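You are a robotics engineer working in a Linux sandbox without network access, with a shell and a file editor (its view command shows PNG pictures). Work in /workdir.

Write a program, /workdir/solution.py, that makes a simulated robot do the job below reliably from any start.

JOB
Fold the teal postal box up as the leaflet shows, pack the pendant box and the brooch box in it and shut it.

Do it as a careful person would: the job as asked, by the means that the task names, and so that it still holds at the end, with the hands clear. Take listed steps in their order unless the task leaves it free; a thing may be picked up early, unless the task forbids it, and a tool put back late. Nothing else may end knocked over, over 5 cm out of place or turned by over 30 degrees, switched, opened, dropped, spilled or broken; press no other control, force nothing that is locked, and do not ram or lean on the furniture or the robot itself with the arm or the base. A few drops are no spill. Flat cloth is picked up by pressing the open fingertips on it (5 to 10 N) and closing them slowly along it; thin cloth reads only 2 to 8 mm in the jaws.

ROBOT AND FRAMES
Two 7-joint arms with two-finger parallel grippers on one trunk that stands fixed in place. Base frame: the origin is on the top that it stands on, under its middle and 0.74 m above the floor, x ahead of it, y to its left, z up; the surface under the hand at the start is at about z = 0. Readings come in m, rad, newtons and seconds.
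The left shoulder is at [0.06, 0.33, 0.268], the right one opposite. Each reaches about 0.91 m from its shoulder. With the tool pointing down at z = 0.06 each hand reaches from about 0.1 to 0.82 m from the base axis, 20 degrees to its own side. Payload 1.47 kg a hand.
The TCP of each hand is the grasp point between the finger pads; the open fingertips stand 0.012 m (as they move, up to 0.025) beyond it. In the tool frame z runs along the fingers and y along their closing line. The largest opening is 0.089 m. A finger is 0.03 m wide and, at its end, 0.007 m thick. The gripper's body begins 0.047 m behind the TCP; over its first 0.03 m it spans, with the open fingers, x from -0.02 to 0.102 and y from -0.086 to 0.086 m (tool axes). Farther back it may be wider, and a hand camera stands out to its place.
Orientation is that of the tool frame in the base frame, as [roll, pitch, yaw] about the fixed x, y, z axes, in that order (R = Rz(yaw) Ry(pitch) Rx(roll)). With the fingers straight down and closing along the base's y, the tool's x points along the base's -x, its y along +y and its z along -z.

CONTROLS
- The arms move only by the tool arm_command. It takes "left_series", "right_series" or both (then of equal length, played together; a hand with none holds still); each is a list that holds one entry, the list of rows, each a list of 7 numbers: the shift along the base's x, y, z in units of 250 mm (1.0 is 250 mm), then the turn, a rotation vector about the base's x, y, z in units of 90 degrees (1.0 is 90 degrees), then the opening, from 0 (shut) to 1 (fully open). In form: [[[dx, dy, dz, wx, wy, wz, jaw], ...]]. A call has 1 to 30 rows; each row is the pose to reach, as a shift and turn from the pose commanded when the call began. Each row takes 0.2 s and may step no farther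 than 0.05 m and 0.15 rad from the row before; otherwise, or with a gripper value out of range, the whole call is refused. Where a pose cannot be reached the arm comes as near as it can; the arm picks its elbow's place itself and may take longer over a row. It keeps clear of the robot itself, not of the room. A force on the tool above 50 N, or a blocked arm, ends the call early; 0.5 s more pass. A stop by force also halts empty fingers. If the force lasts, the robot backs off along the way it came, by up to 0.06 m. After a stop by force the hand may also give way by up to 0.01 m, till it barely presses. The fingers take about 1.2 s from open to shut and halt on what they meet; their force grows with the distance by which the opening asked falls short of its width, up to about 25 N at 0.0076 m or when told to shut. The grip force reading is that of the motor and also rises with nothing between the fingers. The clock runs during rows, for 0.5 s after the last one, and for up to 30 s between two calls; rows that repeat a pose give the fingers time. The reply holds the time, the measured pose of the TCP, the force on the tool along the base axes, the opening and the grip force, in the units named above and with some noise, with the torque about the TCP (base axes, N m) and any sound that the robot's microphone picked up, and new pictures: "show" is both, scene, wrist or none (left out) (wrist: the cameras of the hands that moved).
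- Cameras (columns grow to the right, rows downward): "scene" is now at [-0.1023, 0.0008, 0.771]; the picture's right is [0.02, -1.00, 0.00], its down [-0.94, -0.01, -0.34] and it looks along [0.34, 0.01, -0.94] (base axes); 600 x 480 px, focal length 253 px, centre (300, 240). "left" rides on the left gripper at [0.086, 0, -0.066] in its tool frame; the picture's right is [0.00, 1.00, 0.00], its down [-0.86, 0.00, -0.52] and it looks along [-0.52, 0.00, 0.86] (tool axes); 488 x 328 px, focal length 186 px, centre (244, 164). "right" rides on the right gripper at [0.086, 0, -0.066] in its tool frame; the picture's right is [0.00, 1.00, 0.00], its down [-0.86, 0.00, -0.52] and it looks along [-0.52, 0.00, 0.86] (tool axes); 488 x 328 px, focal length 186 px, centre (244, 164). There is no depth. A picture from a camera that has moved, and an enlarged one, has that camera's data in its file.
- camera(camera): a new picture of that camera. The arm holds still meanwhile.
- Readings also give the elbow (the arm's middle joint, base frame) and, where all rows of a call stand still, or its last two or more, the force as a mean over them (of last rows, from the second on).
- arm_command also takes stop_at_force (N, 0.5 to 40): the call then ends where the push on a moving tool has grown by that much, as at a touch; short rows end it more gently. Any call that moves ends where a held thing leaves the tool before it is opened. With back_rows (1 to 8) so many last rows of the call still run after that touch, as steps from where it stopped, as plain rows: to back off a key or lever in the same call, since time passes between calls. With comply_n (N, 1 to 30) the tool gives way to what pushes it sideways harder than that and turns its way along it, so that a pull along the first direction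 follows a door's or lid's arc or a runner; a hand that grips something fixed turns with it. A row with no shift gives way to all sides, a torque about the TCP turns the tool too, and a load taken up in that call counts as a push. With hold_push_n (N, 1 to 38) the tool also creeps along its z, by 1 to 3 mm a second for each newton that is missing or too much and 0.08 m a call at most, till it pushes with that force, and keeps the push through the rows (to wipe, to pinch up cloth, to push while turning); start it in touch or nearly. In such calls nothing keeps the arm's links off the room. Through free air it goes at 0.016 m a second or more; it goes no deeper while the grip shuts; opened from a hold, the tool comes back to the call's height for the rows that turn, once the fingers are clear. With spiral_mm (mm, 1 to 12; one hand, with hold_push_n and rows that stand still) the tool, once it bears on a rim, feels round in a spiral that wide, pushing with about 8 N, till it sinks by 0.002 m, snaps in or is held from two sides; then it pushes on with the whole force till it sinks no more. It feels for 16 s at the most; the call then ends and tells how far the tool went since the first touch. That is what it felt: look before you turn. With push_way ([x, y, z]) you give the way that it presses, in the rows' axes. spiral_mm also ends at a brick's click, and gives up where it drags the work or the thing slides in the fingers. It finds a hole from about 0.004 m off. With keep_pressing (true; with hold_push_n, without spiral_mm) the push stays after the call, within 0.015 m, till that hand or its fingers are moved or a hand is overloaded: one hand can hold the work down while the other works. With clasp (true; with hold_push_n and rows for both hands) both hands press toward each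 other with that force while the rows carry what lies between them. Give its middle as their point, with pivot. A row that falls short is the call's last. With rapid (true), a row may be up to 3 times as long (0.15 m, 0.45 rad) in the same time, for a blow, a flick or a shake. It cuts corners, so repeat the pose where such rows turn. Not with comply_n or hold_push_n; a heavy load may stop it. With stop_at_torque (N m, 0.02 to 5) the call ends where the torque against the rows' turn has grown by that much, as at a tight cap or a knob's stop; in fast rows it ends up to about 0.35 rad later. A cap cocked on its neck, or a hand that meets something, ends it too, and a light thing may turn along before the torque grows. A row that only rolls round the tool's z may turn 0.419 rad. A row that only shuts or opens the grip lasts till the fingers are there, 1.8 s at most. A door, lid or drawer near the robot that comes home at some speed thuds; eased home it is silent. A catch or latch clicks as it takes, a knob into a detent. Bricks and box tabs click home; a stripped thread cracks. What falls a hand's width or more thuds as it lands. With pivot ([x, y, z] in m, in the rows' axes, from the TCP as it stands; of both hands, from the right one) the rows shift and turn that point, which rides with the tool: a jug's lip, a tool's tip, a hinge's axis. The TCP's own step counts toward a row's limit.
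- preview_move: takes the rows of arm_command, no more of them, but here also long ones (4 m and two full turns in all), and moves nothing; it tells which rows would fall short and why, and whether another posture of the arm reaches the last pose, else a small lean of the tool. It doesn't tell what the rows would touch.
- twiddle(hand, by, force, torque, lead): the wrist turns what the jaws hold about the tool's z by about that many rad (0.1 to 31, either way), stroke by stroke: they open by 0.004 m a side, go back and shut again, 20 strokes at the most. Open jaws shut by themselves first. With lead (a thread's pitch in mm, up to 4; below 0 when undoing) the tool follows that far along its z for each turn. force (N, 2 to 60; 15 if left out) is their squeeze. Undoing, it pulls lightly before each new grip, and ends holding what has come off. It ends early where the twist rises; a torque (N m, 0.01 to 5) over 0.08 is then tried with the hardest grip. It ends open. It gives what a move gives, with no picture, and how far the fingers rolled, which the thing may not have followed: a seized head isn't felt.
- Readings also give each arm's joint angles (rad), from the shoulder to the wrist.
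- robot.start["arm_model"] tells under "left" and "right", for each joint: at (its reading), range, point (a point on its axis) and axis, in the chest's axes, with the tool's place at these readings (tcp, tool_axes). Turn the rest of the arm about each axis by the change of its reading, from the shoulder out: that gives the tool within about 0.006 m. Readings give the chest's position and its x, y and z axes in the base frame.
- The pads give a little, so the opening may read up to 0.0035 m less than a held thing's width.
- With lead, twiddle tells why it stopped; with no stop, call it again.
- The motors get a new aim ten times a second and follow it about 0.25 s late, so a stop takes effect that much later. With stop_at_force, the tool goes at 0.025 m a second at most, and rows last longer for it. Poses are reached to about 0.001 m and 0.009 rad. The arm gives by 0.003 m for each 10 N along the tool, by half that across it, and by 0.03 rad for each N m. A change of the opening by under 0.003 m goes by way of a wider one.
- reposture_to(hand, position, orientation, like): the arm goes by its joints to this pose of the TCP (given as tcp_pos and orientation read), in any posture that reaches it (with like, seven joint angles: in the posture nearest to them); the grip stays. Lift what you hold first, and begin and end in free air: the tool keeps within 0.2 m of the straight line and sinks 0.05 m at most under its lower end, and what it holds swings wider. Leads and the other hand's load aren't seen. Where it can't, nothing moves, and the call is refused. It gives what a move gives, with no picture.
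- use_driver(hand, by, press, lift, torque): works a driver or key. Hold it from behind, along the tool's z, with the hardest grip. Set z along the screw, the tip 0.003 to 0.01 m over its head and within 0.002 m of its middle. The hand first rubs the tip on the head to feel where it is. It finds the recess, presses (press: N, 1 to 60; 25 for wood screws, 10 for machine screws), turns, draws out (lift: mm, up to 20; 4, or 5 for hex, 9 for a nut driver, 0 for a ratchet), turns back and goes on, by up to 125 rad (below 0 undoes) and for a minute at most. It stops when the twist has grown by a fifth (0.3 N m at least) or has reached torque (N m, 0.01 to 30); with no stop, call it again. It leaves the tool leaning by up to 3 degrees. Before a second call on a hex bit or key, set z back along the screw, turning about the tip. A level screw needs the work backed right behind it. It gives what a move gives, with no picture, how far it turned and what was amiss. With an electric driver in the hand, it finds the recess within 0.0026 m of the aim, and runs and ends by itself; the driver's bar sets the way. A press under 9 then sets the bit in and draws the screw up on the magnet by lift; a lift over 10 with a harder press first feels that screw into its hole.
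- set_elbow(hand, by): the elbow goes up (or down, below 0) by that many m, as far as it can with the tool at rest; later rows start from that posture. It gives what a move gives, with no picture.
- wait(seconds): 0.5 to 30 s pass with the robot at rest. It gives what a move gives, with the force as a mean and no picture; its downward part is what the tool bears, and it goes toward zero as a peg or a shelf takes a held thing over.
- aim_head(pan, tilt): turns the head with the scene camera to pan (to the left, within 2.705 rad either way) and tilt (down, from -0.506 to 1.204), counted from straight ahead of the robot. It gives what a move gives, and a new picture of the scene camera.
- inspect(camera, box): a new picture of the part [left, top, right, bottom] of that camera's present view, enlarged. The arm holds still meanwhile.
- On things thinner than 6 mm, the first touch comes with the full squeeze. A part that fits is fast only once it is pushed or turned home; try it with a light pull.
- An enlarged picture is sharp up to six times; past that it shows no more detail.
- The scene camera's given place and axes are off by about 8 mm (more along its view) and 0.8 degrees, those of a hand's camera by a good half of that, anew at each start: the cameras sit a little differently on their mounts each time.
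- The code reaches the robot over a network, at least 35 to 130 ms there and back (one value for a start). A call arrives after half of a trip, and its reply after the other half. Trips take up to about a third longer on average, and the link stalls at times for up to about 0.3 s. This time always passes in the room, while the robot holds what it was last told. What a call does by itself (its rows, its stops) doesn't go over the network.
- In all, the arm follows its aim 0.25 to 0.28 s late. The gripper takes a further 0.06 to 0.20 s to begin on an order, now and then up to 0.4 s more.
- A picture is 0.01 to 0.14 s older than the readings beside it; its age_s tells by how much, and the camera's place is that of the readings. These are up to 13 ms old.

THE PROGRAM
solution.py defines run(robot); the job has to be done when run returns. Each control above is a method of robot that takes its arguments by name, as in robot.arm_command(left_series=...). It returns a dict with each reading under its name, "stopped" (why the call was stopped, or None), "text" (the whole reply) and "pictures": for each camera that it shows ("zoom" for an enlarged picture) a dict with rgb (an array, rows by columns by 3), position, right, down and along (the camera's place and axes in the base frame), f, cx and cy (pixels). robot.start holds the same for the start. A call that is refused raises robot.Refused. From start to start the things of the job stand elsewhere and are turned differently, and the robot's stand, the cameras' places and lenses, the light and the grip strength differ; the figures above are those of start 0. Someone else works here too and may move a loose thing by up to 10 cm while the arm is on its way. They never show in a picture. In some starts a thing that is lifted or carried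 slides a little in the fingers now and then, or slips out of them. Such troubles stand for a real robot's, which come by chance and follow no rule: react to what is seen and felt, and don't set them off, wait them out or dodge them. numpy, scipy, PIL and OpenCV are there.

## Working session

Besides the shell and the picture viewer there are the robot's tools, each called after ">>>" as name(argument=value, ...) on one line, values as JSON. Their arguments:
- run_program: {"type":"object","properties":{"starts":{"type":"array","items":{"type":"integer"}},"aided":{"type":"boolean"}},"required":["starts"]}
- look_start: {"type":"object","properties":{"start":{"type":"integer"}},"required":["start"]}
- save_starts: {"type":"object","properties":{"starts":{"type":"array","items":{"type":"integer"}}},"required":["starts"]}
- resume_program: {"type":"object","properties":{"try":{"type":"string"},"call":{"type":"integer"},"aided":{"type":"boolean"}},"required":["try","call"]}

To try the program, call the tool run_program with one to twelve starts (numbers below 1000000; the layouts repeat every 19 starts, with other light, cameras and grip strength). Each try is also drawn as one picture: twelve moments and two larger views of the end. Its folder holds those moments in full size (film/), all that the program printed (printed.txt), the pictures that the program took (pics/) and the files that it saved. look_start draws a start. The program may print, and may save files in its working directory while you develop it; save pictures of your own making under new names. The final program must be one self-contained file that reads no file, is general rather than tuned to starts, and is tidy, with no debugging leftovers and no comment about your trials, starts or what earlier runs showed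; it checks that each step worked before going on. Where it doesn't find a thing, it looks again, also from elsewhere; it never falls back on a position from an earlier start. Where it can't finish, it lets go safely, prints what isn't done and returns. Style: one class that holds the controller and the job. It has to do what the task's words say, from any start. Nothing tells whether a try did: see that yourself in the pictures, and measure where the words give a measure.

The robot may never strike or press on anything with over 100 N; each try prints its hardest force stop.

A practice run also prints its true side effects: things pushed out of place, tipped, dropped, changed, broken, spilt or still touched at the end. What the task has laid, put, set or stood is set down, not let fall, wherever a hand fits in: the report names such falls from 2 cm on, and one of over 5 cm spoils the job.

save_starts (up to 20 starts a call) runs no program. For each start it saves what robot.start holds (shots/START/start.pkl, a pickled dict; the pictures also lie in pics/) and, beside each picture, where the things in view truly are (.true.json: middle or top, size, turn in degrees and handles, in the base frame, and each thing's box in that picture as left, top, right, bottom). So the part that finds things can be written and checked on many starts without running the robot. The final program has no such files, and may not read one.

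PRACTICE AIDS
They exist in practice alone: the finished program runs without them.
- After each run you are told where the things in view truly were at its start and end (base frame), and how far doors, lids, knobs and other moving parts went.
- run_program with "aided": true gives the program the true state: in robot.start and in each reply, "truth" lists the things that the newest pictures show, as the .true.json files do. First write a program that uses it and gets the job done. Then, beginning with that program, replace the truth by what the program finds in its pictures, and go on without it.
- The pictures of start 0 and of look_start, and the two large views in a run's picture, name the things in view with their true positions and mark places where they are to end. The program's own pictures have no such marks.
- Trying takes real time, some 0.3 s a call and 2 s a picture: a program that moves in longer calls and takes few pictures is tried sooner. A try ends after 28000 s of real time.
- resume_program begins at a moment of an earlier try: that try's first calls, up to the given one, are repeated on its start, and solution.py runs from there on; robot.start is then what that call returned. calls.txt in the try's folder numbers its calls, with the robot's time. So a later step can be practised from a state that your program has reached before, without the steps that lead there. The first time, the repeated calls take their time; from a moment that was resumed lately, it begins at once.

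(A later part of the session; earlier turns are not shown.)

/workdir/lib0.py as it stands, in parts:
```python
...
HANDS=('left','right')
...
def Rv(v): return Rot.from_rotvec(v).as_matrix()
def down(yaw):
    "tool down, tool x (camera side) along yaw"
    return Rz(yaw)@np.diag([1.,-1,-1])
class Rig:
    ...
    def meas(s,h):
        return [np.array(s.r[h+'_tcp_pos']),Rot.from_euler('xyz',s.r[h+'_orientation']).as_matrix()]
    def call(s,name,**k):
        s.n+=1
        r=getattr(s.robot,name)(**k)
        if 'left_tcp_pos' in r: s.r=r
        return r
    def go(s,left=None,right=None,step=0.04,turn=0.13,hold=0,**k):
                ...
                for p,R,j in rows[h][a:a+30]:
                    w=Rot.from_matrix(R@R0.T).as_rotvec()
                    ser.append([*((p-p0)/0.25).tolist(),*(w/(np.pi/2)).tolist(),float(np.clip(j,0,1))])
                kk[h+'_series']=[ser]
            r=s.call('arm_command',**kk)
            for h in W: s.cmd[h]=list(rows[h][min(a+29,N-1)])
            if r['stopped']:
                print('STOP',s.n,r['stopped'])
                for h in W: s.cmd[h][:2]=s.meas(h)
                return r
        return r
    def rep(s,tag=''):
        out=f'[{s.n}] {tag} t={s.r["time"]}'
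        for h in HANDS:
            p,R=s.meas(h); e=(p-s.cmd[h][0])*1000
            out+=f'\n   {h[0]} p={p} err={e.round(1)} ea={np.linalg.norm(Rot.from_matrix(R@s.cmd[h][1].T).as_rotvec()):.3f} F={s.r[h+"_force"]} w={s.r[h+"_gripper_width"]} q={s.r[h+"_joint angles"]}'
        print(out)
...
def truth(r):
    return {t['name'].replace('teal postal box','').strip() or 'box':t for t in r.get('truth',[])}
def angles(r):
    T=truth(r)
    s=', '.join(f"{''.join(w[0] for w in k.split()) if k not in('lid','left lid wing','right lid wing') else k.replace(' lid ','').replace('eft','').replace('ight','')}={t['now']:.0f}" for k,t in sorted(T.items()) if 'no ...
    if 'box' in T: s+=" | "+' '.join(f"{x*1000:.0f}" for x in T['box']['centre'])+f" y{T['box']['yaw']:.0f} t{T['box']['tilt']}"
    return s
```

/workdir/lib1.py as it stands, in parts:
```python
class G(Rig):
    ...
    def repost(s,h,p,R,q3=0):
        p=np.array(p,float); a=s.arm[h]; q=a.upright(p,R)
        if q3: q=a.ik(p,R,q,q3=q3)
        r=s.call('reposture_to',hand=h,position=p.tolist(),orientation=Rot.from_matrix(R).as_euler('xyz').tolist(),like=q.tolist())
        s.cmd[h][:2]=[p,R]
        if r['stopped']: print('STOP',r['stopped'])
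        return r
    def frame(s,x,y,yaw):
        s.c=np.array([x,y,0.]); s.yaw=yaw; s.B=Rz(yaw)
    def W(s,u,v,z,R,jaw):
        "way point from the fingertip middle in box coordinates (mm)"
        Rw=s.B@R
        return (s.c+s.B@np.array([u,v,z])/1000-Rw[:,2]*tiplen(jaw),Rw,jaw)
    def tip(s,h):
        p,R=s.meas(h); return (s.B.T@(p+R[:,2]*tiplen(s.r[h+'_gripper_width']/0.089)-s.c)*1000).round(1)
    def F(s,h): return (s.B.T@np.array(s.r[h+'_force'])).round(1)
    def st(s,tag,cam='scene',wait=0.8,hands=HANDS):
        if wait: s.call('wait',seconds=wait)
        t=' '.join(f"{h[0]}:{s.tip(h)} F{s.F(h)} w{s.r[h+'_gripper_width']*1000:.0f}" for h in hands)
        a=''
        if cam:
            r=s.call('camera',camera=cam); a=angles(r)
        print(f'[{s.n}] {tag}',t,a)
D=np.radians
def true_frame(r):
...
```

View /workdir/pics/a.png

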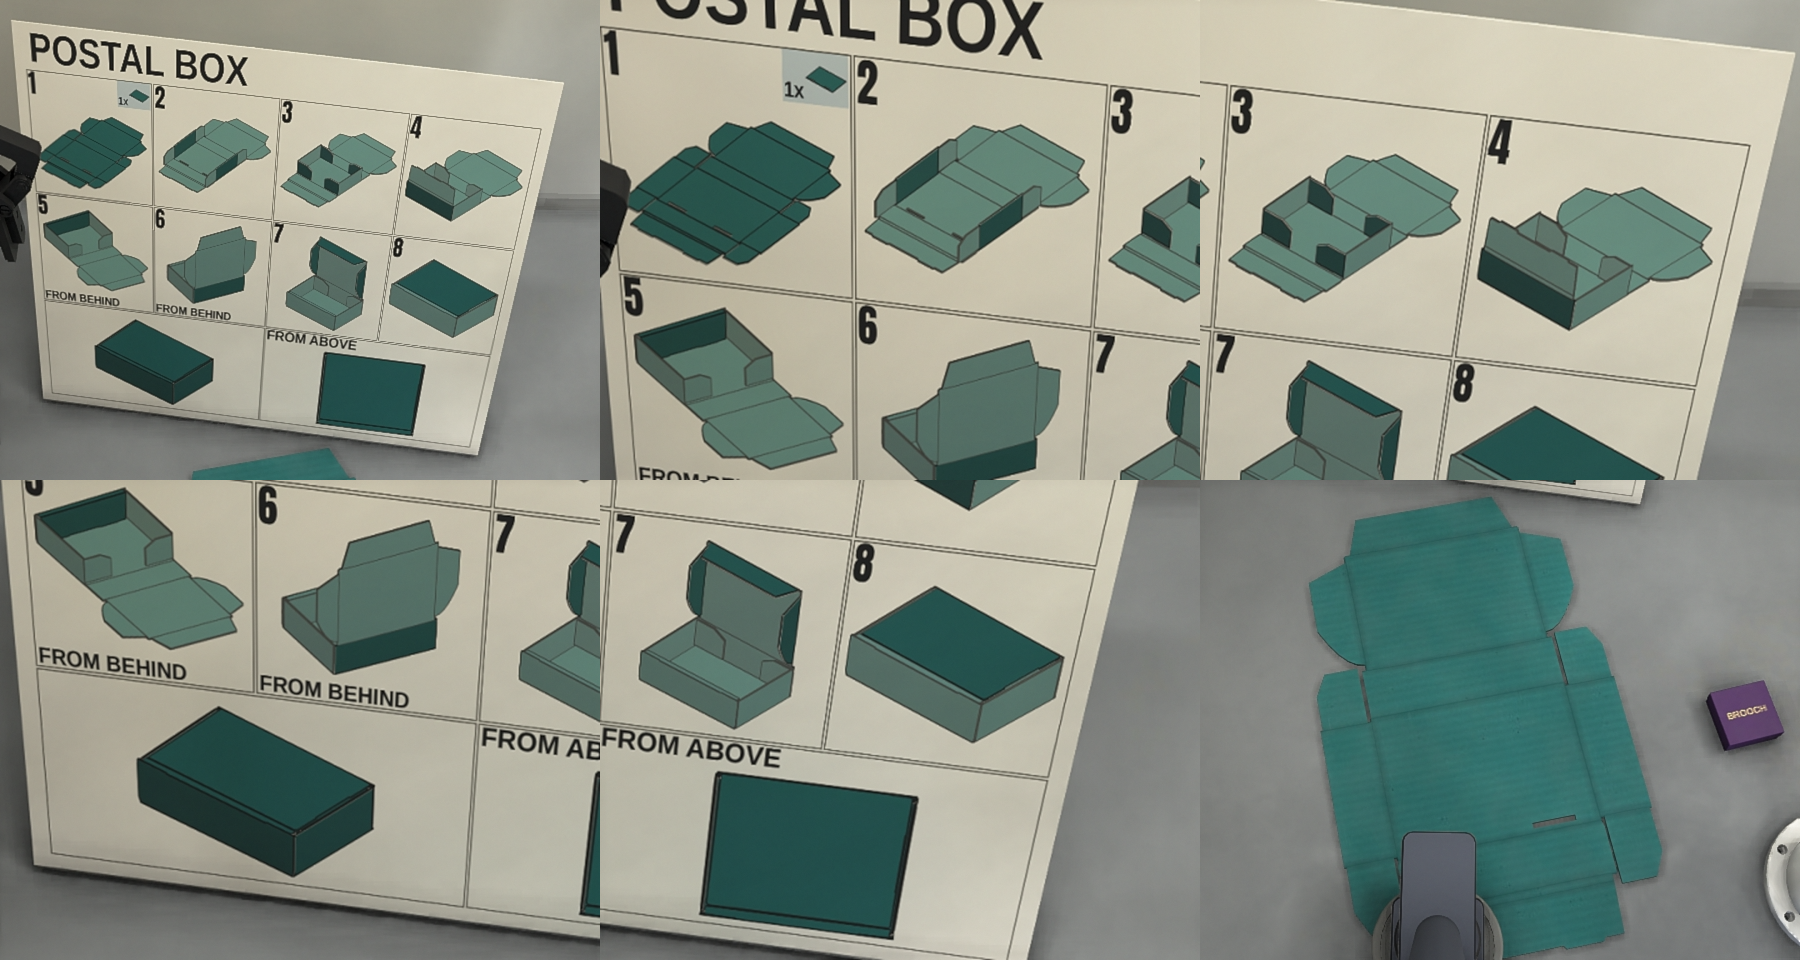

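```bash
cd /workdir && cat mk.sh && cat > lib2.py <<'EOF'
def ori(cam,to=0,lean=0):
    "tool down, camera toward cam (deg, box frame), top leaned toward 'to' by lean"
    t=D(to); return Rv(D(lean)*np.array([-np.sin(t),np.cos(t),0]))@down(D(cam))
def dirv(a): return np.array([np.cos(D(a)),np.sin(D(a))])
OTHER={'left':'right','right':'left'}
class K(G):
    def P(s,uv,z,R,w,ref=(0,0)):
        "way point: the point ref (tool x,y in mm) of the fingertip plane at uv,z (box mm); w opening mm"
        p=np.array([uv[0],uv[1],z],float)-R[:,:2]@np.array(ref,float)
        return s.W(*p,R,w/89)
    def low(s,R,w):
        return abs(R[2,0])*15+abs(R[2,1])*(w/2+6.5)
    def mv(s,h,way,**k): return s.go(**{h:way},**k)
    def up(s,h,z=0.10):
        p,R,j=s.cmd[h]; s.mv(h,(np.r_[p[:2],max(z,p[2])],R,j))
    def hold(s,h,uv,R,w=60,z=3,deep=6):
        lo=s.low(R,w)
        s.mv(h,[s.P(uv,z+70+lo,R,w),s.P(uv,z+8+lo,R,w)])
        s.mv(h,s.P(uv,z-deep+lo,R,w),step=0.005)
    def crack(s,h,hinge,out,L,R,w=25,N=10,top=32,pr=False):
        n=dirv(out); hinge=np.array(hinge,float)
        ref=(-15*np.sign(R[:2,0]@n),0)
        def pt(r,z): return s.P(hinge+n*r,z,R,w,ref)
        s.mv(h,[pt(L+7,60),pt(L+7,8)])
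        s.mv(h,pt(L+7,0.5),step=0.004,hold=2); f0=s.F(h)[:2]@n
        r=L-3
        for i in range(5):
            s.mv(h,pt(r,0.3),step=0.003,hold=2); f=s.F(h)[:2]@n-f0
            if pr: print('   crack',r,f,s.tip(h),s.F(h))
            if f>N-1.5: break
            r-=np.clip((N-f)/2.5,0.7,3)
        s.mv(h,[pt(r-L*(1-np.cos(D(a))),0.3+L*np.sin(D(a))) for a in np.linspace(0,top+3,8)[1:]],step=0.002)
        if pr: s.st('cracked',h,hands=(h,))
        s.mv(h,[pt(L+5,L*np.sin(D(top))-2),pt(L+6,2)],step=0.006)
    def fold(s,h,hinge,out,L,R,w,end,dwell=0,rho=None,pr=False):
        n=dirv(out); hinge=np.array(hinge,float); rho=rho or L-12
        ref=(-15*np.sign(R[:2,0]@n),0)
        def pt(th):
            t=D(th)
            if th<=90: return s.P(hinge+n*(L*np.cos(t)+1.5*np.sin(t)),min(rho,th*L/90),R,w,ref)
            return s.P(hinge+n*(rho*np.cos(t)+1.5*np.sin(t)),1.5+rho*np.sin(t)-1.5*np.cos(t),R,w,ref)
        s.mv(h,[pt(a) for a in list(range(10,int(end),10))+[end]],step=0.01)
        if pr: s.st('folded',h,hands=(h,))
        if dwell: s.call('wait',seconds=dwell)
        s.mv(h,[pt(a) for a in np.arange(end-15,75,-15)]+[s.P(hinge+n*25,L-10,R,w,ref),s.P(hinge+n*28,L+25,R,w,ref)],step=0.02)
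    def ear(s,h,su,sv,R,end=140,w=8,rho=38,z=12,dwell=0,pr=False):
        hinge=np.array([su*89.,sv*61.])
        C=np.array([R[:2,:2]@[a*15,b*(w/2+6.5)] for a in(-1,1) for b in(-1,1)]+[R[:2,:2]@[a*8,b*(w/2+12.5)] for a in(-1,1) for b in(-1,1)])
        def pt(ph,gap=0,z=z):
            t=D(ph); d=np.array([-su*np.sin(t),sv*np.cos(t)]); n=np.array([su*np.cos(t),sv*np.sin(t)])
            return s.P(hinge+d*rho+n*(1.5+gap-(C@n).min()),z,R,w)
        s.mv(h,[pt(0,22,75),pt(0,22)])
        s.mv(h,[pt(a) for a in list(range(0,int(end),15))+[end]],step=0.012)
        if pr: s.st('ear in',h,hands=(h,))
        if dwell: s.call('wait',seconds=dwell)
        s.mv(h,[pt(a) for a in np.arange(end-20,55,-20)]+[pt(50),pt(50,0,75)],step=0.025)
    def sync(s,cam='scene'):
        r=s.call('camera',camera=cam)
        if 'box' in truth(r): s.frame(*true_frame(r))
        else: print('no box in',cam)
        print(f'[{s.n}] sync',angles(r))
EOF
sed -i 's/lib1.py/lib1.py lib2.py/' mk.sh && cat > exp.py <<'EOF'
def run(robot):
    g=K(robot); g.sync('right')
    for h,su in (('left',1),('right',-1)):
        o=OTHER[h]; out=90-90*su
        g.hold(o,(-50*su,0),ori(out+180,out+180,8))
        g.crack(h,(86.5*su,0),out,44.5,ori(out),pr=True)
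        g.fold(h,(86.5*su,0),out,44.5,ori(out),25,142,dwell=8,pr=True)
        g.st('side',h)
        g.up(o)
        if su==1: g.go(left=g.P((80,0),90,ori(0),25),right=g.P((-140,0),90,ori(180),25))
    for h,su in (('right',-1),('left',1)):
        o=OTHER[h]; out=90-90*su
        g.hold(o,(-50*su,0),ori(out+180,out+180,10))
        for sv in (-1,1):
            g.ear(h,su,sv,ori(out),pr=True)
            g.st('ear',h,hands=())
        g.up(o)
        if su==-1: g.go(left=g.P((130,0),90,ori(0),8),right=g.P((-80,0),90,ori(180),25))
    g.sync('left')
EOF
sh mk.sh
```

```text
cat lib0.py kin.py model.py lib1.py exp.py > solution.py
```

>>> resume_program(try="009_start18", call=6, aided=true)

```text
start 18: the program ran to its end; ended at 141 s after 73 calls; force stops 0; side effects: none; picture: runs/013_start18/film.png
truly, at the start (base frame, m): teal postal box middle [0.188, -0.045, 0.002], turned 101.0 degrees; pendant box middle [0.24, -0.261, 0.009], turned -153.0 degrees; teal postal box inside top [0.186, -0.045, 0.003], turned 101.0 degrees; brooch box middle [0.301, 0.28, 0.009], turned 22.0 degrees; teal postal box left front ear middle [0.297, -0.135, 0.002], turned to -0.0 degrees (shut 90.0, open 0.0); teal postal box inner wall middle [0.324, -0.018, 0.002], turned to -0.0 degrees (shut 90.0, open 0.0); teal postal box right front ear middle [0.255, 0.079, 0.002], turned to -0.0 degrees (shut 90.0, open 0.0); teal postal box wall top middle [0.299, -0.023, 0.002], turned to -0.0 degrees (shut 90.0, open 0.0); teal postal box front wall middle [0.273, -0.028, 0.002], turned to -0.0 degrees (shut 90.0, open 0.0); teal postal box left side middle [0.209, -0.152, 0.002], turned to 0.0 degrees (shut 90.0, open 0.0); teal postal box right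 side middle [0.167, 0.062, 0.002], turned to 0.0 degrees (shut 90.0, open 0.0); teal postal box left back ear middle [0.125, -0.169, 0.002], turned to 0.0 degrees (shut 90.0, open 0.0); teal postal box back wall middle [0.103, -0.062, 0.002], turned to -0.0 degrees (shut 90.0, open 0.0); teal postal box right back ear middle [0.082, 0.045, 0.002], turned to 0.0 degrees (shut 90.0, open 0.0)
truly, at the end (base frame, m): teal postal box middle [0.293, -0.023, 0.002], turned 102.0 degrees; pendant box middle [0.24, -0.261, 0.009], turned -153.0 degrees; teal postal box inside top [0.291, -0.024, 0.003], turned 102.0 degrees; brooch box middle [0.301, 0.28, 0.009], turned 22.0 degrees; teal postal box left side middle [0.312, -0.111, 0.024], turned to 80.8 degrees (shut 90.0, open 0.0); teal postal box left back ear middle [0.24, -0.102, 0.028], turned to 73.2 degrees (shut 90.0, open 0.0); teal postal box left front ear middle [0.372, -0.07, 0.028], turned to 75.6 degrees (shut 90.0, open 0.0); teal postal box right back ear middle [0.215, 0.027, 0.028], turned to 80.3 degrees (shut 90.0, open 0.0); teal postal box back wall middle [0.208, -0.042, 0.002], turned to 0.1 degrees (shut 90.0, open 0.0); teal postal box front wall middle [0.377, -0.005, 0.002], turned to 0.0 degrees (shut 90.0, open 0.0); teal postal box right lid wing middle [0.104, 0.036, 0.002], turned to 0.2 degrees (shut 90.0, open 0.0); teal postal box right side middle [0.273, 0.065, 0.024], turned to 78.8 degrees (shut 90.0, open 0.0); teal postal box right front ear middle [0.342, 0.052, 0.029], turned to 81.8 degrees (shut 90.0, open 0.0); teal postal box wall top middle [0.403, 0.001, 0.002], turned to -0.0 degrees (shut 90.0, open 0.0); teal postal box lid middle [0.128, -0.06, 0.002], turned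 to -0.1 degrees (shut 90.0, open 0.0); teal postal box inner wall middle [0.428, 0.006, 0.002], turned to -0.0 degrees (shut 90.0, open 0.0)
truly, parts that move: teal postal box left front ear turns from 90 (shut) to 0 (open) degrees: -0 at the start, -10.7 to 140.2 on the way, 75.6 at the end; teal postal box inner wall turns from 90 (shut) to 0 (open) degrees: -0 at the start, -0 to -0 on the way, -0 at the end; teal postal box right front ear turns from 90 (shut) to 0 (open) degrees: -0 at the start, -4.2 to 151.2 on the way, 81.8 at the end; teal postal box wall top turns from 90 (shut) to 0 (open) degrees: -0 at the start, -0 to -0 on the way, -0 at the end; teal postal box front wall turns from 90 (shut) to 0 (open) degrees: -0 at the start, -0 to 0.1 on the way, 0 at the end; teal postal box left side turns from 90 (shut) to 0 (open) degrees: 0 at the start, 0 to 139.6 on the way, 80.8 at the end; teal postal box right side turns from 90 (shut) to 0 (open) degrees: 0 at the start, 0 to 136.5 on the way, 78.8 at the end; teal postal box left back ear turns from 90 (shut) to 0 (open) degrees: 0 at the start, -10.7 to 136.6 on the way, 73.2 at the end
[1] sync  | 290 -21 2 y102 t0
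   crack 41.5 7.199999999999999 [146.3   0.7   0.3] [ 6.6 -1.4  3. ]
   crack 40.38 11.299999999999999 [146.2   0.8   0.4] [10.7 -0.6  5.1]
[10] cracked l:[139.4   1.5  23.9] F[10.1  0.8  1.5] w25 ls=1, rs=31 | 290 -22 2 y103 t0
[14] folded l:[78.4  0.8 23.6] F[ 4.5 -0.3  3.4] w25 ls=1, rbe=-4, rfe=-4, rs=136 | 291 -23 2 y102 t0
[18] side l:[130.    1.1  69. ] F[ 0.1  0.8 -0.3] w25 r:[-50.6  -2.7   4.7] F[-5.8  2.1 16.9] w61 ls=1, rbe=-1, rfe=-1, rs=81 | 291 -22 2 y102 t0
STOP 19 stopped in row 3 (right hand): the held thing left the tool; the commanded pose is now the measured one
   crack 41.5 15.200000000000001 [-148.4    1.3    0.4] [-14.8  -1.3   5.6]
[28] cracked r:[-140.5    1.3   24.6] F[-10.9   0.8   3.1] w24 ls=34, rbe=-1, rs=81 | 291 -22 2 y102 t0
[32] folded r:[-79.9   1.1  23. ] F[-7.6  0.2  4.6] w24 lbe=-10, lfe=-10, ls=139, rbe=-1, rs=81 | 291 -22 2 y102 t0
[36] side l:[51.   0.3  4.7] F[ 5.6  1.2 16.2] w61 r:[-129.2   -0.1   69.8] F[-1.3 -0.  -0.3] w24 ls=83, rs=81 | 291 -22 2 y102 t0
STOP 37 stopped in row 3 (left hand): the held thing left the tool; the commanded pose is now the measured one
[43] ear in r:[-49.8 -45.   12.2] F[ 0.4 -0.3  0.2] w8 lfe=140, ls=83, rs=81 | 292 -23 2 y102 t0
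[46] ear  lfe=76, ls=80, rs=81 | 292 -23 2 y102 t0
[50] ear in r:[-49.6  44.9  12. ] F[0.  0.  0.4] w8 lbe=136, lfe=76, ls=84, rs=81 | 292 -24 2 y102 t0
[53] ear  lbe=73, lfe=76, ls=81, rs=81 | 292 -24 2 y102 t0
STOP 54 stopped in row 2 (left hand): the held thing left the tool; the commanded pose is now the measured one
[61] ear in l:[ 52.8 -44.    8.9] F[ 0.6 -1.1  0.5] w7 lbe=73, lfe=76, ls=81, rfe=151, rs=80 | 292 -23 2 y102 t0
[64] ear  lbe=73, lfe=76, ls=81, rfe=82, rs=79 | 292 -23 2 y102 t0
[68] ear in l:[52.2 45.2  9.1] F[-1.1  0.6  0.4] w7 lbe=73, lfe=76, ls=81, rbe=149, rfe=82, rs=80 | 293 -23 2 y102 t0
[71] ear  lbe=73, lfe=76, ls=81, rbe=80, rfe=82, rs=79 | 293 -23 2 y102 t0
STOP 72 stopped in row 2 (right hand): the held thing left the tool; the commanded pose is now the measured one
[73] sync lbe=73, lfe=76, ls=81, rbe=80, rfe=82, rs=79 | 293 -23 2 y102 t0
```

View /workdir/runs/013_start18/film.png

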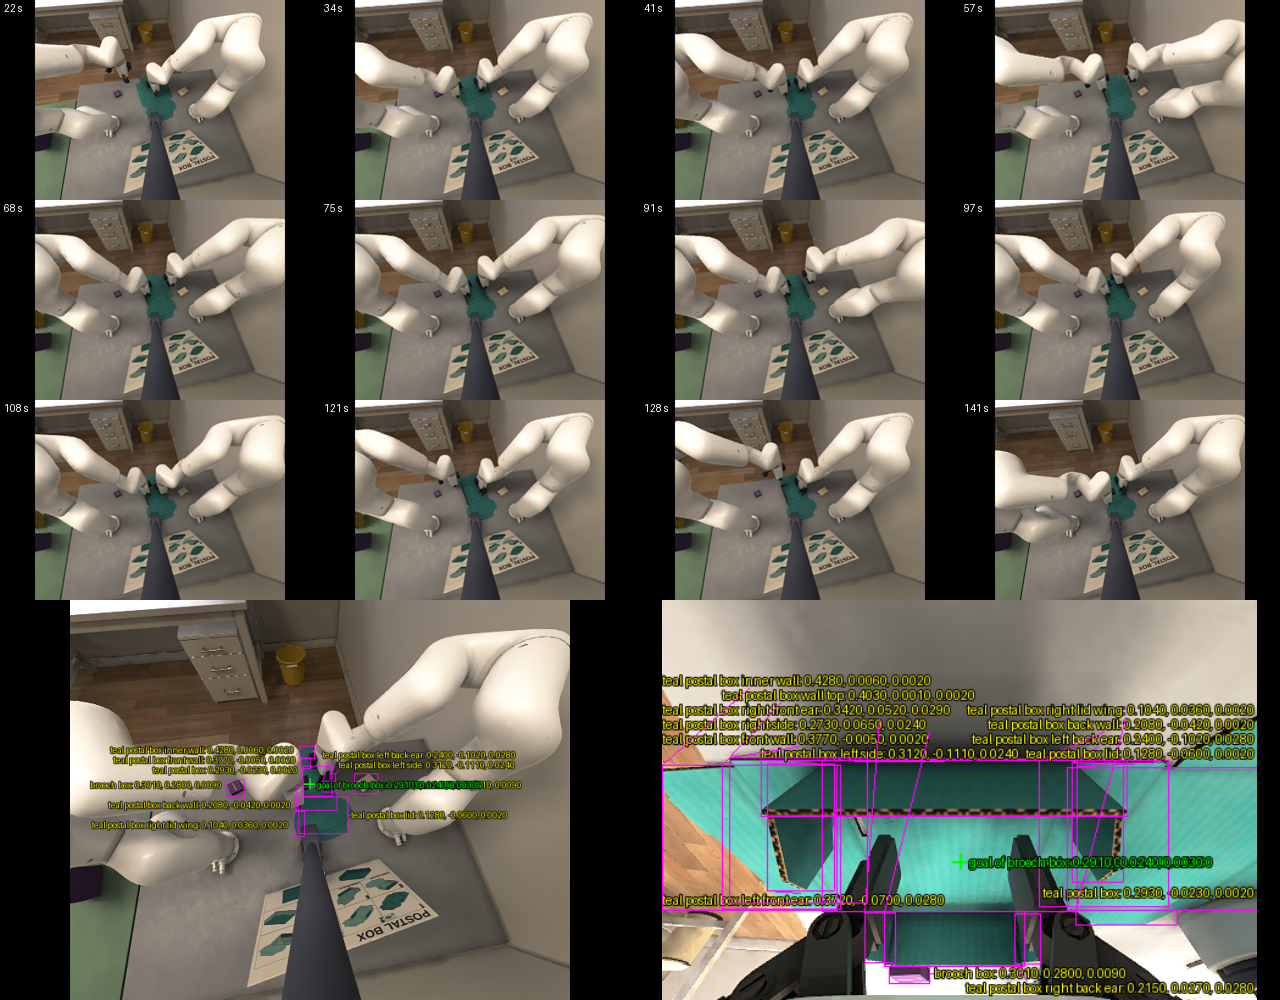

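```bash
cd /workdir && python3 - <<'EOF'
import re
s=open('lib0.py').read()
s=s.replace("""                for h in W: s.cmd[h][:2]=s.meas(h)
                return r""","""                s.call('wait',seconds=0.8)
                for h in HANDS: s.cmd[h][:2]=s.meas(h)
                return r""")
open('lib0.py','w').write(s)
s=open('lib2.py').read()
s=s.replace("s.mv(h,(np.r_[p[:2],max(z,p[2])],R,j))","s.mv(h,[(p,R,min(1,j+0.05)),(np.r_[p[:2],max(z,p[2])],R,min(1,j+0.05))])")
s=s.replace("""        ref=(-15*np.sign(R[:2,0]@n),0)
        def pt(r,z)""","""        ref=s.face(R,w,n)
        def pt(r,z)""").replace("        ref=(-15*np.sign(R[:2,0]@n),0)\n","        ref=s.face(R,w,n)\n")
s=s.replace("    def mv(","""    def face(s,R,w,n):
        a,b=n@R[:2,:2]
        return (-15*np.sign(a),0) if abs(a)>abs(b) else (0,-(w/2+6.5)*np.sign(b))
    def touch(s,p,n,R,w):
        "way point at which the fingertips touch the plane (p,n) near p"
        C=np.array([R[:,:2]@[a*15,b*(w/2+6.5)] for a in(-1,1) for b in(-1,1)]); d=C@n
        k=np.exp(-(d-d.min())/1.5); c=k@C/k.sum(); c+=n*(d.min()-c@n)
        return s.W(*(p-c),R,w/89)
    def mv(""",1)
open('lib2.py','w').write(s)
EOF
cat > exp.py <<'EOF'
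def chain(th,al,rho):
    p=np.array([0,1.5])+45.2*dirv(th)+6.5*dirv(th+al/2)+rho*dirv(th+al)+1.5*dirv(th+al-90)
    n=dirv(th+al-90)
    return np.array([0,-64-p[0],p[1]]),np.array([0,-n[0],n[1]])
def run(robot):
    g=K(robot); g.sync('left')
    g.go(left=(g.cmd['left'][0]+[0,0,0.08],None,None),right=(g.cmd['right'][0]+[0,0,0.12],None,None))
    g.go(left=g.P((170,0),140,ori(0),36),right=g.P((-170,0),140,ori(180),4))
    g.repost('right',*g.P((-150,-100),120,ori(180),4)[:2])
    g.repost('left',*g.P((100,25),120,ori(90),36)[:2]); g.rep()
    h,o='right','left'
    g.mv(h,g.P((0,-175),100,ori(180),4))
    g.hold(o,(0,25),ori(90,90,25),w=36)
    g.crack(h,(0,-112.5),270,46,ori(180),w=4,pr=True)
    g.st('rel',o,hands=(h,))
    for th,al in ((0,15),(5,30),(15,35),(30,35),(45,35)):
        p,n=chain(th,al,43); R=ori(180,270,min(25,th*.5))
        g.mv(h,g.P(p[:2],max(1,p[2]-min(10,th*.4+3)),R,4,g.face(R,4,dirv(270))),step=0.005)
        g.st(f'{th} {al}',o,hands=(h,),wait=0)
    R=ori(180,270,25)
    for th,al in ((60,35),(75,38),(90,40),(90,60),(90,80),(88,100),(80,120)):
        g.mv(h,g.touch(*chain(th,al,30),R,4),step=0.005)
        g.st(f'{th} {al}',o,hands=(h,),wait=0)
    g.call('wait',seconds=5)
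    g.mv(h,[g.touch(*chain(th,al,30),R,4) for th,al in ((85,90),(85,60),(65,50),(40,45))],step=0.01)
    g.st('rel',o)
EOF
sh mk.sh
```

```text
(no output)
```

>>> resume_program(try="013_start18", call=79, aided=true)

```text
start 18: the program ran to its end; ended at 202 s after 49 calls; force stops 0; side effects: postal is still touched; picture: runs/014_start18/film.png
truly, at the start (base frame, m): teal postal box middle [0.188, -0.045, 0.002], turned 101.0 degrees; pendant box middle [0.24, -0.261, 0.009], turned -153.0 degrees; teal postal box inside top [0.186, -0.045, 0.003], turned 101.0 degrees; brooch box middle [0.301, 0.28, 0.009], turned 22.0 degrees; teal postal box left front ear middle [0.297, -0.135, 0.002], turned to -0.0 degrees (shut 90.0, open 0.0); teal postal box inner wall middle [0.324, -0.018, 0.002], turned to -0.0 degrees (shut 90.0, open 0.0); teal postal box right front ear middle [0.255, 0.079, 0.002], turned to -0.0 degrees (shut 90.0, open 0.0); teal postal box wall top middle [0.299, -0.023, 0.002], turned to -0.0 degrees (shut 90.0, open 0.0); teal postal box front wall middle [0.273, -0.028, 0.002], turned to -0.0 degrees (shut 90.0, open 0.0); teal postal box left side middle [0.209, -0.152, 0.002], turned to 0.0 degrees (shut 90.0, open 0.0); teal postal box right side middle [0.167, 0.062, 0.002], turned to 0.0 degrees (shut 90.0, open 0.0); teal postal box left back ear middle [0.125, -0.169, 0.002], turned to 0.0 degrees (shut 90.0, open 0.0); teal postal box back wall middle [0.103, -0.062, 0.002], turned to -0.0 degrees (shut 90.0, open 0.0); teal postal box right back ear middle [0.082, 0.045, 0.002], turned to 0.0 degrees (shut 90.0, open 0.0)
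truly, at the end (base frame, m): teal postal box middle [0.292, -0.024, 0.002], turned 103.0 degrees; pendant box middle [0.24, -0.261, 0.009], turned -153.0 degrees; teal postal box inside top [0.291, -0.024, 0.003], turned 103.0 degrees; brooch box middle [0.301, 0.28, 0.009], turned 22.0 degrees; teal postal box back wall middle [0.207, -0.043, 0.002], turned to 0.1 degrees (shut 90.0, open 0.0); teal postal box left back ear middle [0.24, -0.103, 0.028], turned to 72.9 degrees (shut 90.0, open 0.0); teal postal box right back ear middle [0.214, 0.028, 0.029], turned to 80.4 degrees (shut 90.0, open 0.0); teal postal box wall top middle [0.402, 0.001, 0.002], turned to -0.1 degrees (shut 90.0, open 0.0); teal postal box inner wall middle [0.427, 0.006, 0.002], turned to 0.0 degrees (shut 90.0, open 0.0); teal postal box front wall middle [0.377, -0.005, 0.002], turned to 0.0 degrees (shut 90.0, open 0.0); teal postal box left side middle [0.312, -0.112, 0.024], turned to 80.6 degrees (shut 90.0, open 0.0); teal postal box right side middle [0.272, 0.066, 0.023], turned to 75.9 degrees (shut 90.0, open 0.0); teal postal box right front ear middle [0.342, 0.053, 0.03], turned to 81.2 degrees (shut 90.0, open 0.0); teal postal box left front ear middle [0.372, -0.071, 0.028], turned to 75.8 degrees (shut 90.0, open 0.0); teal postal box lid middle [0.128, -0.061, 0.002], turned to -0.1 degrees (shut 90.0, open 0.0); teal postal box left lid wing middle [0.147, -0.158, 0.002], turned to 0.3 degrees (shut 90.0, open 0.0)
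truly, parts that move: teal postal box left front ear turns from 90 (shut) to 0 (open) degrees: -0 at the start, -9.7 to 140.5 on the way, 75.8 at the end; teal postal box inner wall turns from 90 (shut) to 0 (open) degrees: -0 at the start, -0.4 to -0 on the way, 0 at the end; teal postal box right front ear turns from 90 (shut) to 0 (open) degrees: -0 at the start, -1.3 to 150.6 on the way, 81.2 at the end; teal postal box wall top turns from 90 (shut) to 0 (open) degrees: -0 at the start, -0.2 to -0 on the way, -0.1 at the end; teal postal box front wall turns from 90 (shut) to 0 (open) degrees: -0 at the start, -0 to 0.7 on the way, 0 at the end; teal postal box left side turns from 90 (shut) to 0 (open) degrees: 0 at the start, 0 to 139.1 on the way, 80.6 at the end; teal postal box right side turns from 90 (shut) to 0 (open) degrees: 0 at the start, 0 to 134.9 on the way, 75.9 at the end; teal postal box left back ear turns from 90 (shut) to 0 (open) degrees: 0 at the start, -9.7 to 136.2 on the way, 72.9 at the end
be=73, lfe=76, ls=81, rbe=80, rfe=81, rs=76 | 292 -23 2 y103 t0
[5]  t=148.7
   l p=[0.245  0.0681 0.1438] err=[ 0.1 -0.5 -0.4] ea=0.003 F=[-0.3, -0.3, -0.8] w=0.0361 q=[0.958, -0.391, -0.002, 2.684, -0.002, 0.85, -1.957]
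   r p=[ 0.4226 -0.147   0.1443] err=[-0.4 -0.1 -0.2] ea=0.005 F=[-0.5, -0.6, 0.8] w=0.0043 q=[0.415, -0.096, 0.051, 2.407, 0.01, 0.826, 1.803]
   crack 43 2.8 [   0.1 -164.2   -0.1] [ 0.1 -1.8  0.3]
   crack 40.12 5.4 [  -0.2 -162.9    0.5] [-0.5 -4.4  0.1]
   crack 38.28 2.0 [   0.5 -160.1    1.8] [-0.3 -1.   2.9]
   crack 35.28 2.3 [   0.4 -158.     1.8] [ 0.2 -1.3  2.2]
   crack 32.28 3.2 [   0.7 -155.4    3. ] [-0.9 -2.2  4.1]
[18] cracked r:[   0.1 -142.3   26.2] F[-0.2  0.5 -0.7] w3 lbe=73, lfe=76, ls=81, rbe=80, rfe=81, rs=76 | 292 -24 2 y103 t0
[21] rel r:[   0.5 -172.7    2.3] F[-0.1  0.3 -0.3] w3 lbe=73, lfe=76, ls=81, rbe=80, rfe=81, rs=76 | 292 -24 2 y103 t0
[23] 0 15 r:[   0.7 -165.8    9. ] F[-0.1  0.1  0. ] w3 lbe=73, lfe=76, ls=81, rbe=80, rfe=81, rs=76 | 292 -24 2 y103 t0
[25] 5 30 r:[   0.2 -158.7   25.4] F[1.2 1.1 0.6] w3 lbe=73, lfe=76, ls=81, rbe=80, rfe=81, rs=76 | 292 -24 2 y103 t0
[27] 15 35 r:[  -0.3 -149.5   39.1] F[ 0.3  0.2 -0.7] w3 lbe=73, lfe=76, ls=81, rbe=80, rfe=81, rs=76 | 292 -24 2 y103 t0
[29] 30 35 r:[   0.6 -135.1   54.9] F[ 0.3  0.1 -0.1] w3 lbe=73, lfe=76, ls=81, rbe=80, rfe=81, rs=76 | 292 -24 2 y103 t0
[31] 45 35 r:[   0.4 -116.5   67.5] F[-0.7 -0.3  0.2] w3 lbe=73, lfe=76, ls=81, rbe=80, rfe=81, rs=76 | 292 -24 2 y103 t0
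[33] 60 35 r:[  0.1 -95.8  72.3] F[-0.1 -0.5  0.4] w3 lbe=73, lfe=76, ls=81, rbe=80, rfe=81, rs=76 | 292 -24 2 y103 t0
[35] 75 38 r:[  0.3 -72.7  75.6] F[ 0.6 -0.2 -0.8] w3 lbe=73, lfe=76, ls=81, rbe=80, rfe=81, rs=76 | 292 -24 2 y103 t0
[37] 90 40 r:[  0.4 -51.4  73.3] F[-0.3  0.3  0.2] w3 lbe=73, lfe=76, ls=81, rbe=80, rfe=81, rs=76 | 292 -24 2 y103 t0
[39] 90 60 r:[  0.4 -39.6  67.2] F[-0.1  0.6  0.1] w3 lbe=73, lfe=76, ls=81, rbe=80, rfe=81, rs=76 | 292 -24 2 y103 t0
[41] 90 80 r:[  0.8 -23.5  61.9] F[ 0.5 -0.  -0.3] w3 lbe=73, lfe=76, ls=81, rbe=80, rfe=81, rs=76 | 292 -24 2 y103 t0
[43] 88 100 r:[ -0.2 -23.3  52. ] F[-0.5  0.  -0.1] w3 lbe=73, lfe=76, ls=81, rbe=80, rfe=81, rs=76 | 292 -24 2 y103 t0
[45] 80 120 r:[ -0.3 -31.1  45.3] F[0.1 0.2 0.1] w3 lbe=73, lfe=76, ls=81, rbe=80, rfe=81, rs=76 | 292 -24 2 y103 t0
[49] rel l:[-1.6 24.7  8.9] F[ 2.1  1.  13.9] w37 r:[  -0.6 -113.1   61.9] F[ 0.6 -1.2  0.2] w3 lbe=73, lfe=76, ls=81, rbe=80, rfe=81, rs=76 | 292 -24 2 y103 t0
```

```bash
cd /workdir && python3 - <<'EOF'
s=open('exp.py').read()
s=s.replace("ori(180),4","ori(270),25").replace("ori(180),w=4","ori(270),w=25").replace("ori(180,270","ori(270,270").replace("R,4","R,25")
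s=s.replace("g.P((-170,0),140,ori(270),25)","g.P((-170,0),140,ori(180),25)")
open('exp.py','w').write(s)
s=open('lib0.py').read()
s=s.replace("""def angles(r):
    T=truth(r)
""","""LAST={}
def angles(r):
    T=truth(r); T0=T
    T={k:t for k,t in T.items() if 'now' not in t or abs(t['now']-LAST.get(k,0))>1.4}
    LAST.update({k:t['now'] for k,t in T.items() if 'now' in t})
""").replace(" and abs(t['now'])>0.9)",")")
open('lib0.py','w').write(s)
EOF
sh mk.sh
```

```text
(no output)
```

>>> resume_program(try="013_start18", call=79, aided=true)

```text
start 18: the program ran to its end; ended at 202 s after 49 calls; force stops 0; side effects: postal is still touched; picture: runs/015_start18/film.png
truly, at the start (base frame, m): teal postal box middle [0.188, -0.045, 0.002], turned 101.0 degrees; pendant box middle [0.24, -0.261, 0.009], turned -153.0 degrees; teal postal box inside top [0.186, -0.045, 0.003], turned 101.0 degrees; brooch box middle [0.301, 0.28, 0.009], turned 22.0 degrees; teal postal box left front ear middle [0.297, -0.135, 0.002], turned to -0.0 degrees (shut 90.0, open 0.0); teal postal box inner wall middle [0.324, -0.018, 0.002], turned to -0.0 degrees (shut 90.0, open 0.0); teal postal box right front ear middle [0.255, 0.079, 0.002], turned to -0.0 degrees (shut 90.0, open 0.0); teal postal box wall top middle [0.299, -0.023, 0.002], turned to -0.0 degrees (shut 90.0, open 0.0); teal postal box front wall middle [0.273, -0.028, 0.002], turned to -0.0 degrees (shut 90.0, open 0.0); teal postal box left side middle [0.209, -0.152, 0.002], turned to 0.0 degrees (shut 90.0, open 0.0); teal postal box right side middle [0.167, 0.062, 0.002], turned to 0.0 degrees (shut 90.0, open 0.0); teal postal box left back ear middle [0.125, -0.169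, 0.002], turned to 0.0 degrees (shut 90.0, open 0.0); teal postal box back wall middle [0.103, -0.062, 0.002], turned to -0.0 degrees (shut 90.0, open 0.0); teal postal box right back ear middle [0.082, 0.045, 0.002], turned to 0.0 degrees (shut 90.0, open 0.0)
truly, at the end (base frame, m): teal postal box middle [0.29, -0.026, 0.002], turned 103.0 degrees; pendant box middle [0.24, -0.261, 0.009], turned -153.0 degrees; teal postal box inside top [0.288, -0.026, 0.003], turned 103.0 degrees; brooch box middle [0.301, 0.28, 0.009], turned 22.0 degrees; teal postal box back wall middle [0.205, -0.045, 0.002], turned to 0.1 degrees (shut 90.0, open 0.0); teal postal box left back ear middle [0.238, -0.105, 0.028], turned to 72.9 degrees (shut 90.0, open 0.0); teal postal box right back ear middle [0.212, 0.026, 0.029], turned to 80.4 degrees (shut 90.0, open 0.0); teal postal box inner wall middle [0.425, 0.004, 0.002], turned to 0.3 degrees (shut 90.0, open 0.0); teal postal box wall top middle [0.4, -0.001, 0.002], turned to 0.1 degrees (shut 90.0, open 0.0); teal postal box front wall middle [0.375, -0.007, 0.002], turned to 0.1 degrees (shut 90.0, open 0.0); teal postal box left side middle [0.31, -0.114, 0.024], turned to 80.6 degrees (shut 90.0, open 0.0); teal postal box right side middle [0.27, 0.064, 0.023], turned to 75.9 degrees (shut 90.0, open 0.0); teal postal box right front ear middle [0.34, 0.051, 0.03], turned to 81.2 degrees (shut 90.0, open 0.0); teal postal box left front ear middle [0.37, -0.073, 0.028], turned to 75.7 degrees (shut 90.0, open 0.0); teal postal box lid middle [0.126, -0.062, 0.002], turned to -0.1 degrees (shut 90.0, open 0.0); teal postal box left lid wing middle [0.145, -0.159, 0.002], turned to 0.3 degrees (shut 90.0, open 0.0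)
truly, parts that move: teal postal box left front ear turns from 90 (shut) to 0 (open) degrees: -0 at the start, -0 to 75.8 on the way, 75.7 at the end; teal postal box inner wall turns from 90 (shut) to 0 (open) degrees: -0 at the start, -0 to 10.5 on the way, 0.3 at the end; teal postal box right front ear turns from 90 (shut) to 0 (open) degrees: -0 at the start, -0 to 81.2 on the way, 81.2 at the end; teal postal box wall top turns from 90 (shut) to 0 (open) degrees: -0 at the start, -0 to 11.4 on the way, 0.1 at the end; teal postal box front wall turns from 90 (shut) to 0 (open) degrees: -0 at the start, -0 to 8.7 on the way, 0.1 at the end; teal postal box left side turns from 90 (shut) to 0 (open) degrees: 0 at the start, 0 to 80.6 on the way, 80.6 at the end; teal postal box right side turns from 90 (shut) to 0 (open) degrees: 0 at the start, 0 to 75.9 on the way, 75.9 at the end; teal postal box left back ear turns from 90 (shut) to 0 (open) degrees: 0 at the start, 0 to 72.9 on the way, 72.9 at the end
[1] sync lbe=73, lfe=76, ls=81, rbe=80, rfe=81, rs=76 | 292 -23 2 y103 t0
[5]  t=150.1
   l p=[0.2447 0.0688 0.1442] err=[-0.2  0.2 -0. ] ea=0.003 F=[-0.3, -0.3, -0.8] w=0.0361 q=[0.962, -0.394, -0.005, 2.686, -0.003, 0.852, -1.958]
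   r p=[ 0.4228 -0.1466  0.1448] err=[-0.2  0.3 -0.1] ea=0.004 F=[-0.2, -0.3, 0.7] w=0.0252 q=[0.48, -0.091, -0.012, 2.398, -0.003, 0.836, 0.241]
   crack 43 5.2 [  -0.3 -173.8    1.6] [ 0.6 -5.  -0.8]
   crack 41.08 7.1000000000000005 [  -0.3 -173.4    2.1] [-0.9 -6.9  0.4]
   crack 39.92 7.5 [  -0.7 -172.3    2.6] [-0.4 -7.3  1.7]
   crack 38.92 6.4 [  -0.7 -172.2    2.6] [-0.4 -6.2 -0.3]
   crack 37.480000000000004 9.5 [  -1.1 -171.8    2.6] [-0.3 -9.3  0.3]
[18] cracked r:[  -1.  -163.9   30.7] F[ 0.4 -9.6  3. ] w25 fw=9, iw=10, wt=11 | 289 -26 2 y103 t0
[21] rel r:[   0.1 -179.5    1.9] F[-0.6 -0.8  1. ] w25 fw=0, iw=0, wt=0 | 289 -26 2 y103 t0
[23] 0 15 r:[   0.2 -172.2    8.5] F[-0.7 -0.5  0.9] w25  | 289 -26 2 y103 t0
[25] 5 30 r:[   0.1 -165.9   25.8] F[ 0.2  0.1 -1.4] w25  | 289 -26 2 y103 t0
[27] 15 35 r:[  -0.7 -156.4   37.8] F[ 0.   1.3 -0.5] w25  | 289 -26 2 y103 t0
[29] 30 35 r:[   0.5 -142.1   53.3] F[-0.1  0.1 -1. ] w25  | 290 -26 2 y103 t0
[31] 45 35 r:[   0.6 -122.6   65. ] F[ 0.6 -0.4 -1.4] w25  | 290 -26 2 y103 t0
[33] 60 35 r:[   0.  -101.6   70.5] F[ 0.4 -0.2  0.8] w25  | 290 -26 2 y103 t0
[35] 75 38 r:[ -0.5 -78.7  73.7] F[-0.2  0.   0.7] w25  | 290 -26 2 y103 t0
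[37] 90 40 r:[ -0.2 -57.9  71.4] F[0.3 0.4 0.1] w25  | 290 -26 2 y103 t0
[39] 90 60 r:[  0.8 -45.4  65.1] F[-1.1 -0.2  0.6] w25  | 290 -26 2 y103 t0
[41] 90 80 r:[  0.7 -16.9  65. ] F[0. 0. 0.] w25  | 290 -26 2 y103 t0
[43] 88 100 r:[ -0.3 -18.   54.4] F[0.1 0.4 0. ] w25  | 290 -26 2 y103 t0
[45] 80 120 r:[  0.1 -25.3  47.7] F[-0.1  0.3 -0.4] w25  | 290 -26 2 y103 t0
[49] rel l:[-2.2 26.9  9. ] F[ 1.8  1.5 13.4] w36 r:[  -1.  -118.7   60.1] F[ 0.6 -0.   0.2] w25  | 290 -26 2 y103 t0
```

```bash
cd /workdir && cat > exp.py <<'EOF'
def chain(th,al,rho,s0=0):
    p=np.array([0,1.5])+45.2*dirv(th)+6.5*dirv(th+al/2)+rho*dirv(th+al)+1.5*dirv(th+al-90)
    n=dirv(th+al-90)
    return np.array([0,-64-p[0]-s0,p[1]]),np.array([0,-n[0],n[1]])
def run(robot):
    g=K(robot); g.sync('left')
    g.go(left=(g.cmd['left'][0]+[0,0,0.08],None,None),right=(g.cmd['right'][0]+[0,0,0.12],None,None))
    g.go(left=g.P((170,0),140,ori(0),36),right=g.P((-170,0),140,ori(180),25))
    g.repost('right',*g.P((-150,-100),120,ori(270),25)[:2])
    g.repost('left',*g.P((100,25),120,ori(90),36)[:2])
    h,o='right','left'; R=ori(270); w=25
    g.mv(h,g.P((0,-181),100,R,w))
    g.hold(o,(0,25),ori(90,90,25),w=36,deep=8)
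    def pt(v,z,R=R): return g.P((0,v),z,R,w,(-15,0))
    g.mv(h,pt(-166,8)); g.mv(h,pt(-166,0),step=0.004,hold=2); print(g.tip(h),g.F(h))
    g.mv(h,pt(-155.5,-0.5),step=0.003,hold=2); print(g.tip(h),g.F(h),g.F(o))
    for th in (4,8,12,16,20,25,30):
        p,n=chain(th,2*th,43)
        g.mv(h,pt(p[1]+3.5,p[2]-0.7-max(0,th-10)*0.5,ori(270,270,max(0,th-12)*0.8)),step=0.003)
        if th>8: g.st(f'{th}',o,hands=(h,),wait=0)
    R=ori(270,270,25)
    for th,al in ((45,50),(60,45),(75,40),(90,40),(90,60),(90,80),(88,100),(80,120)):
        g.mv(h,g.touch(*chain(th,al,30),R,25),step=0.005)
        g.st(f'{th} {al}',o,hands=(h,),wait=0)
    g.call('wait',seconds=5)
    g.mv(h,[g.touch(*chain(th,al,30),R,25) for th,al in ((85,90),(85,60),(65,50),(40,45))],step=0.01)
    g.st('rel',o)
EOF
sh mk.sh
```

```text
(no output)
```

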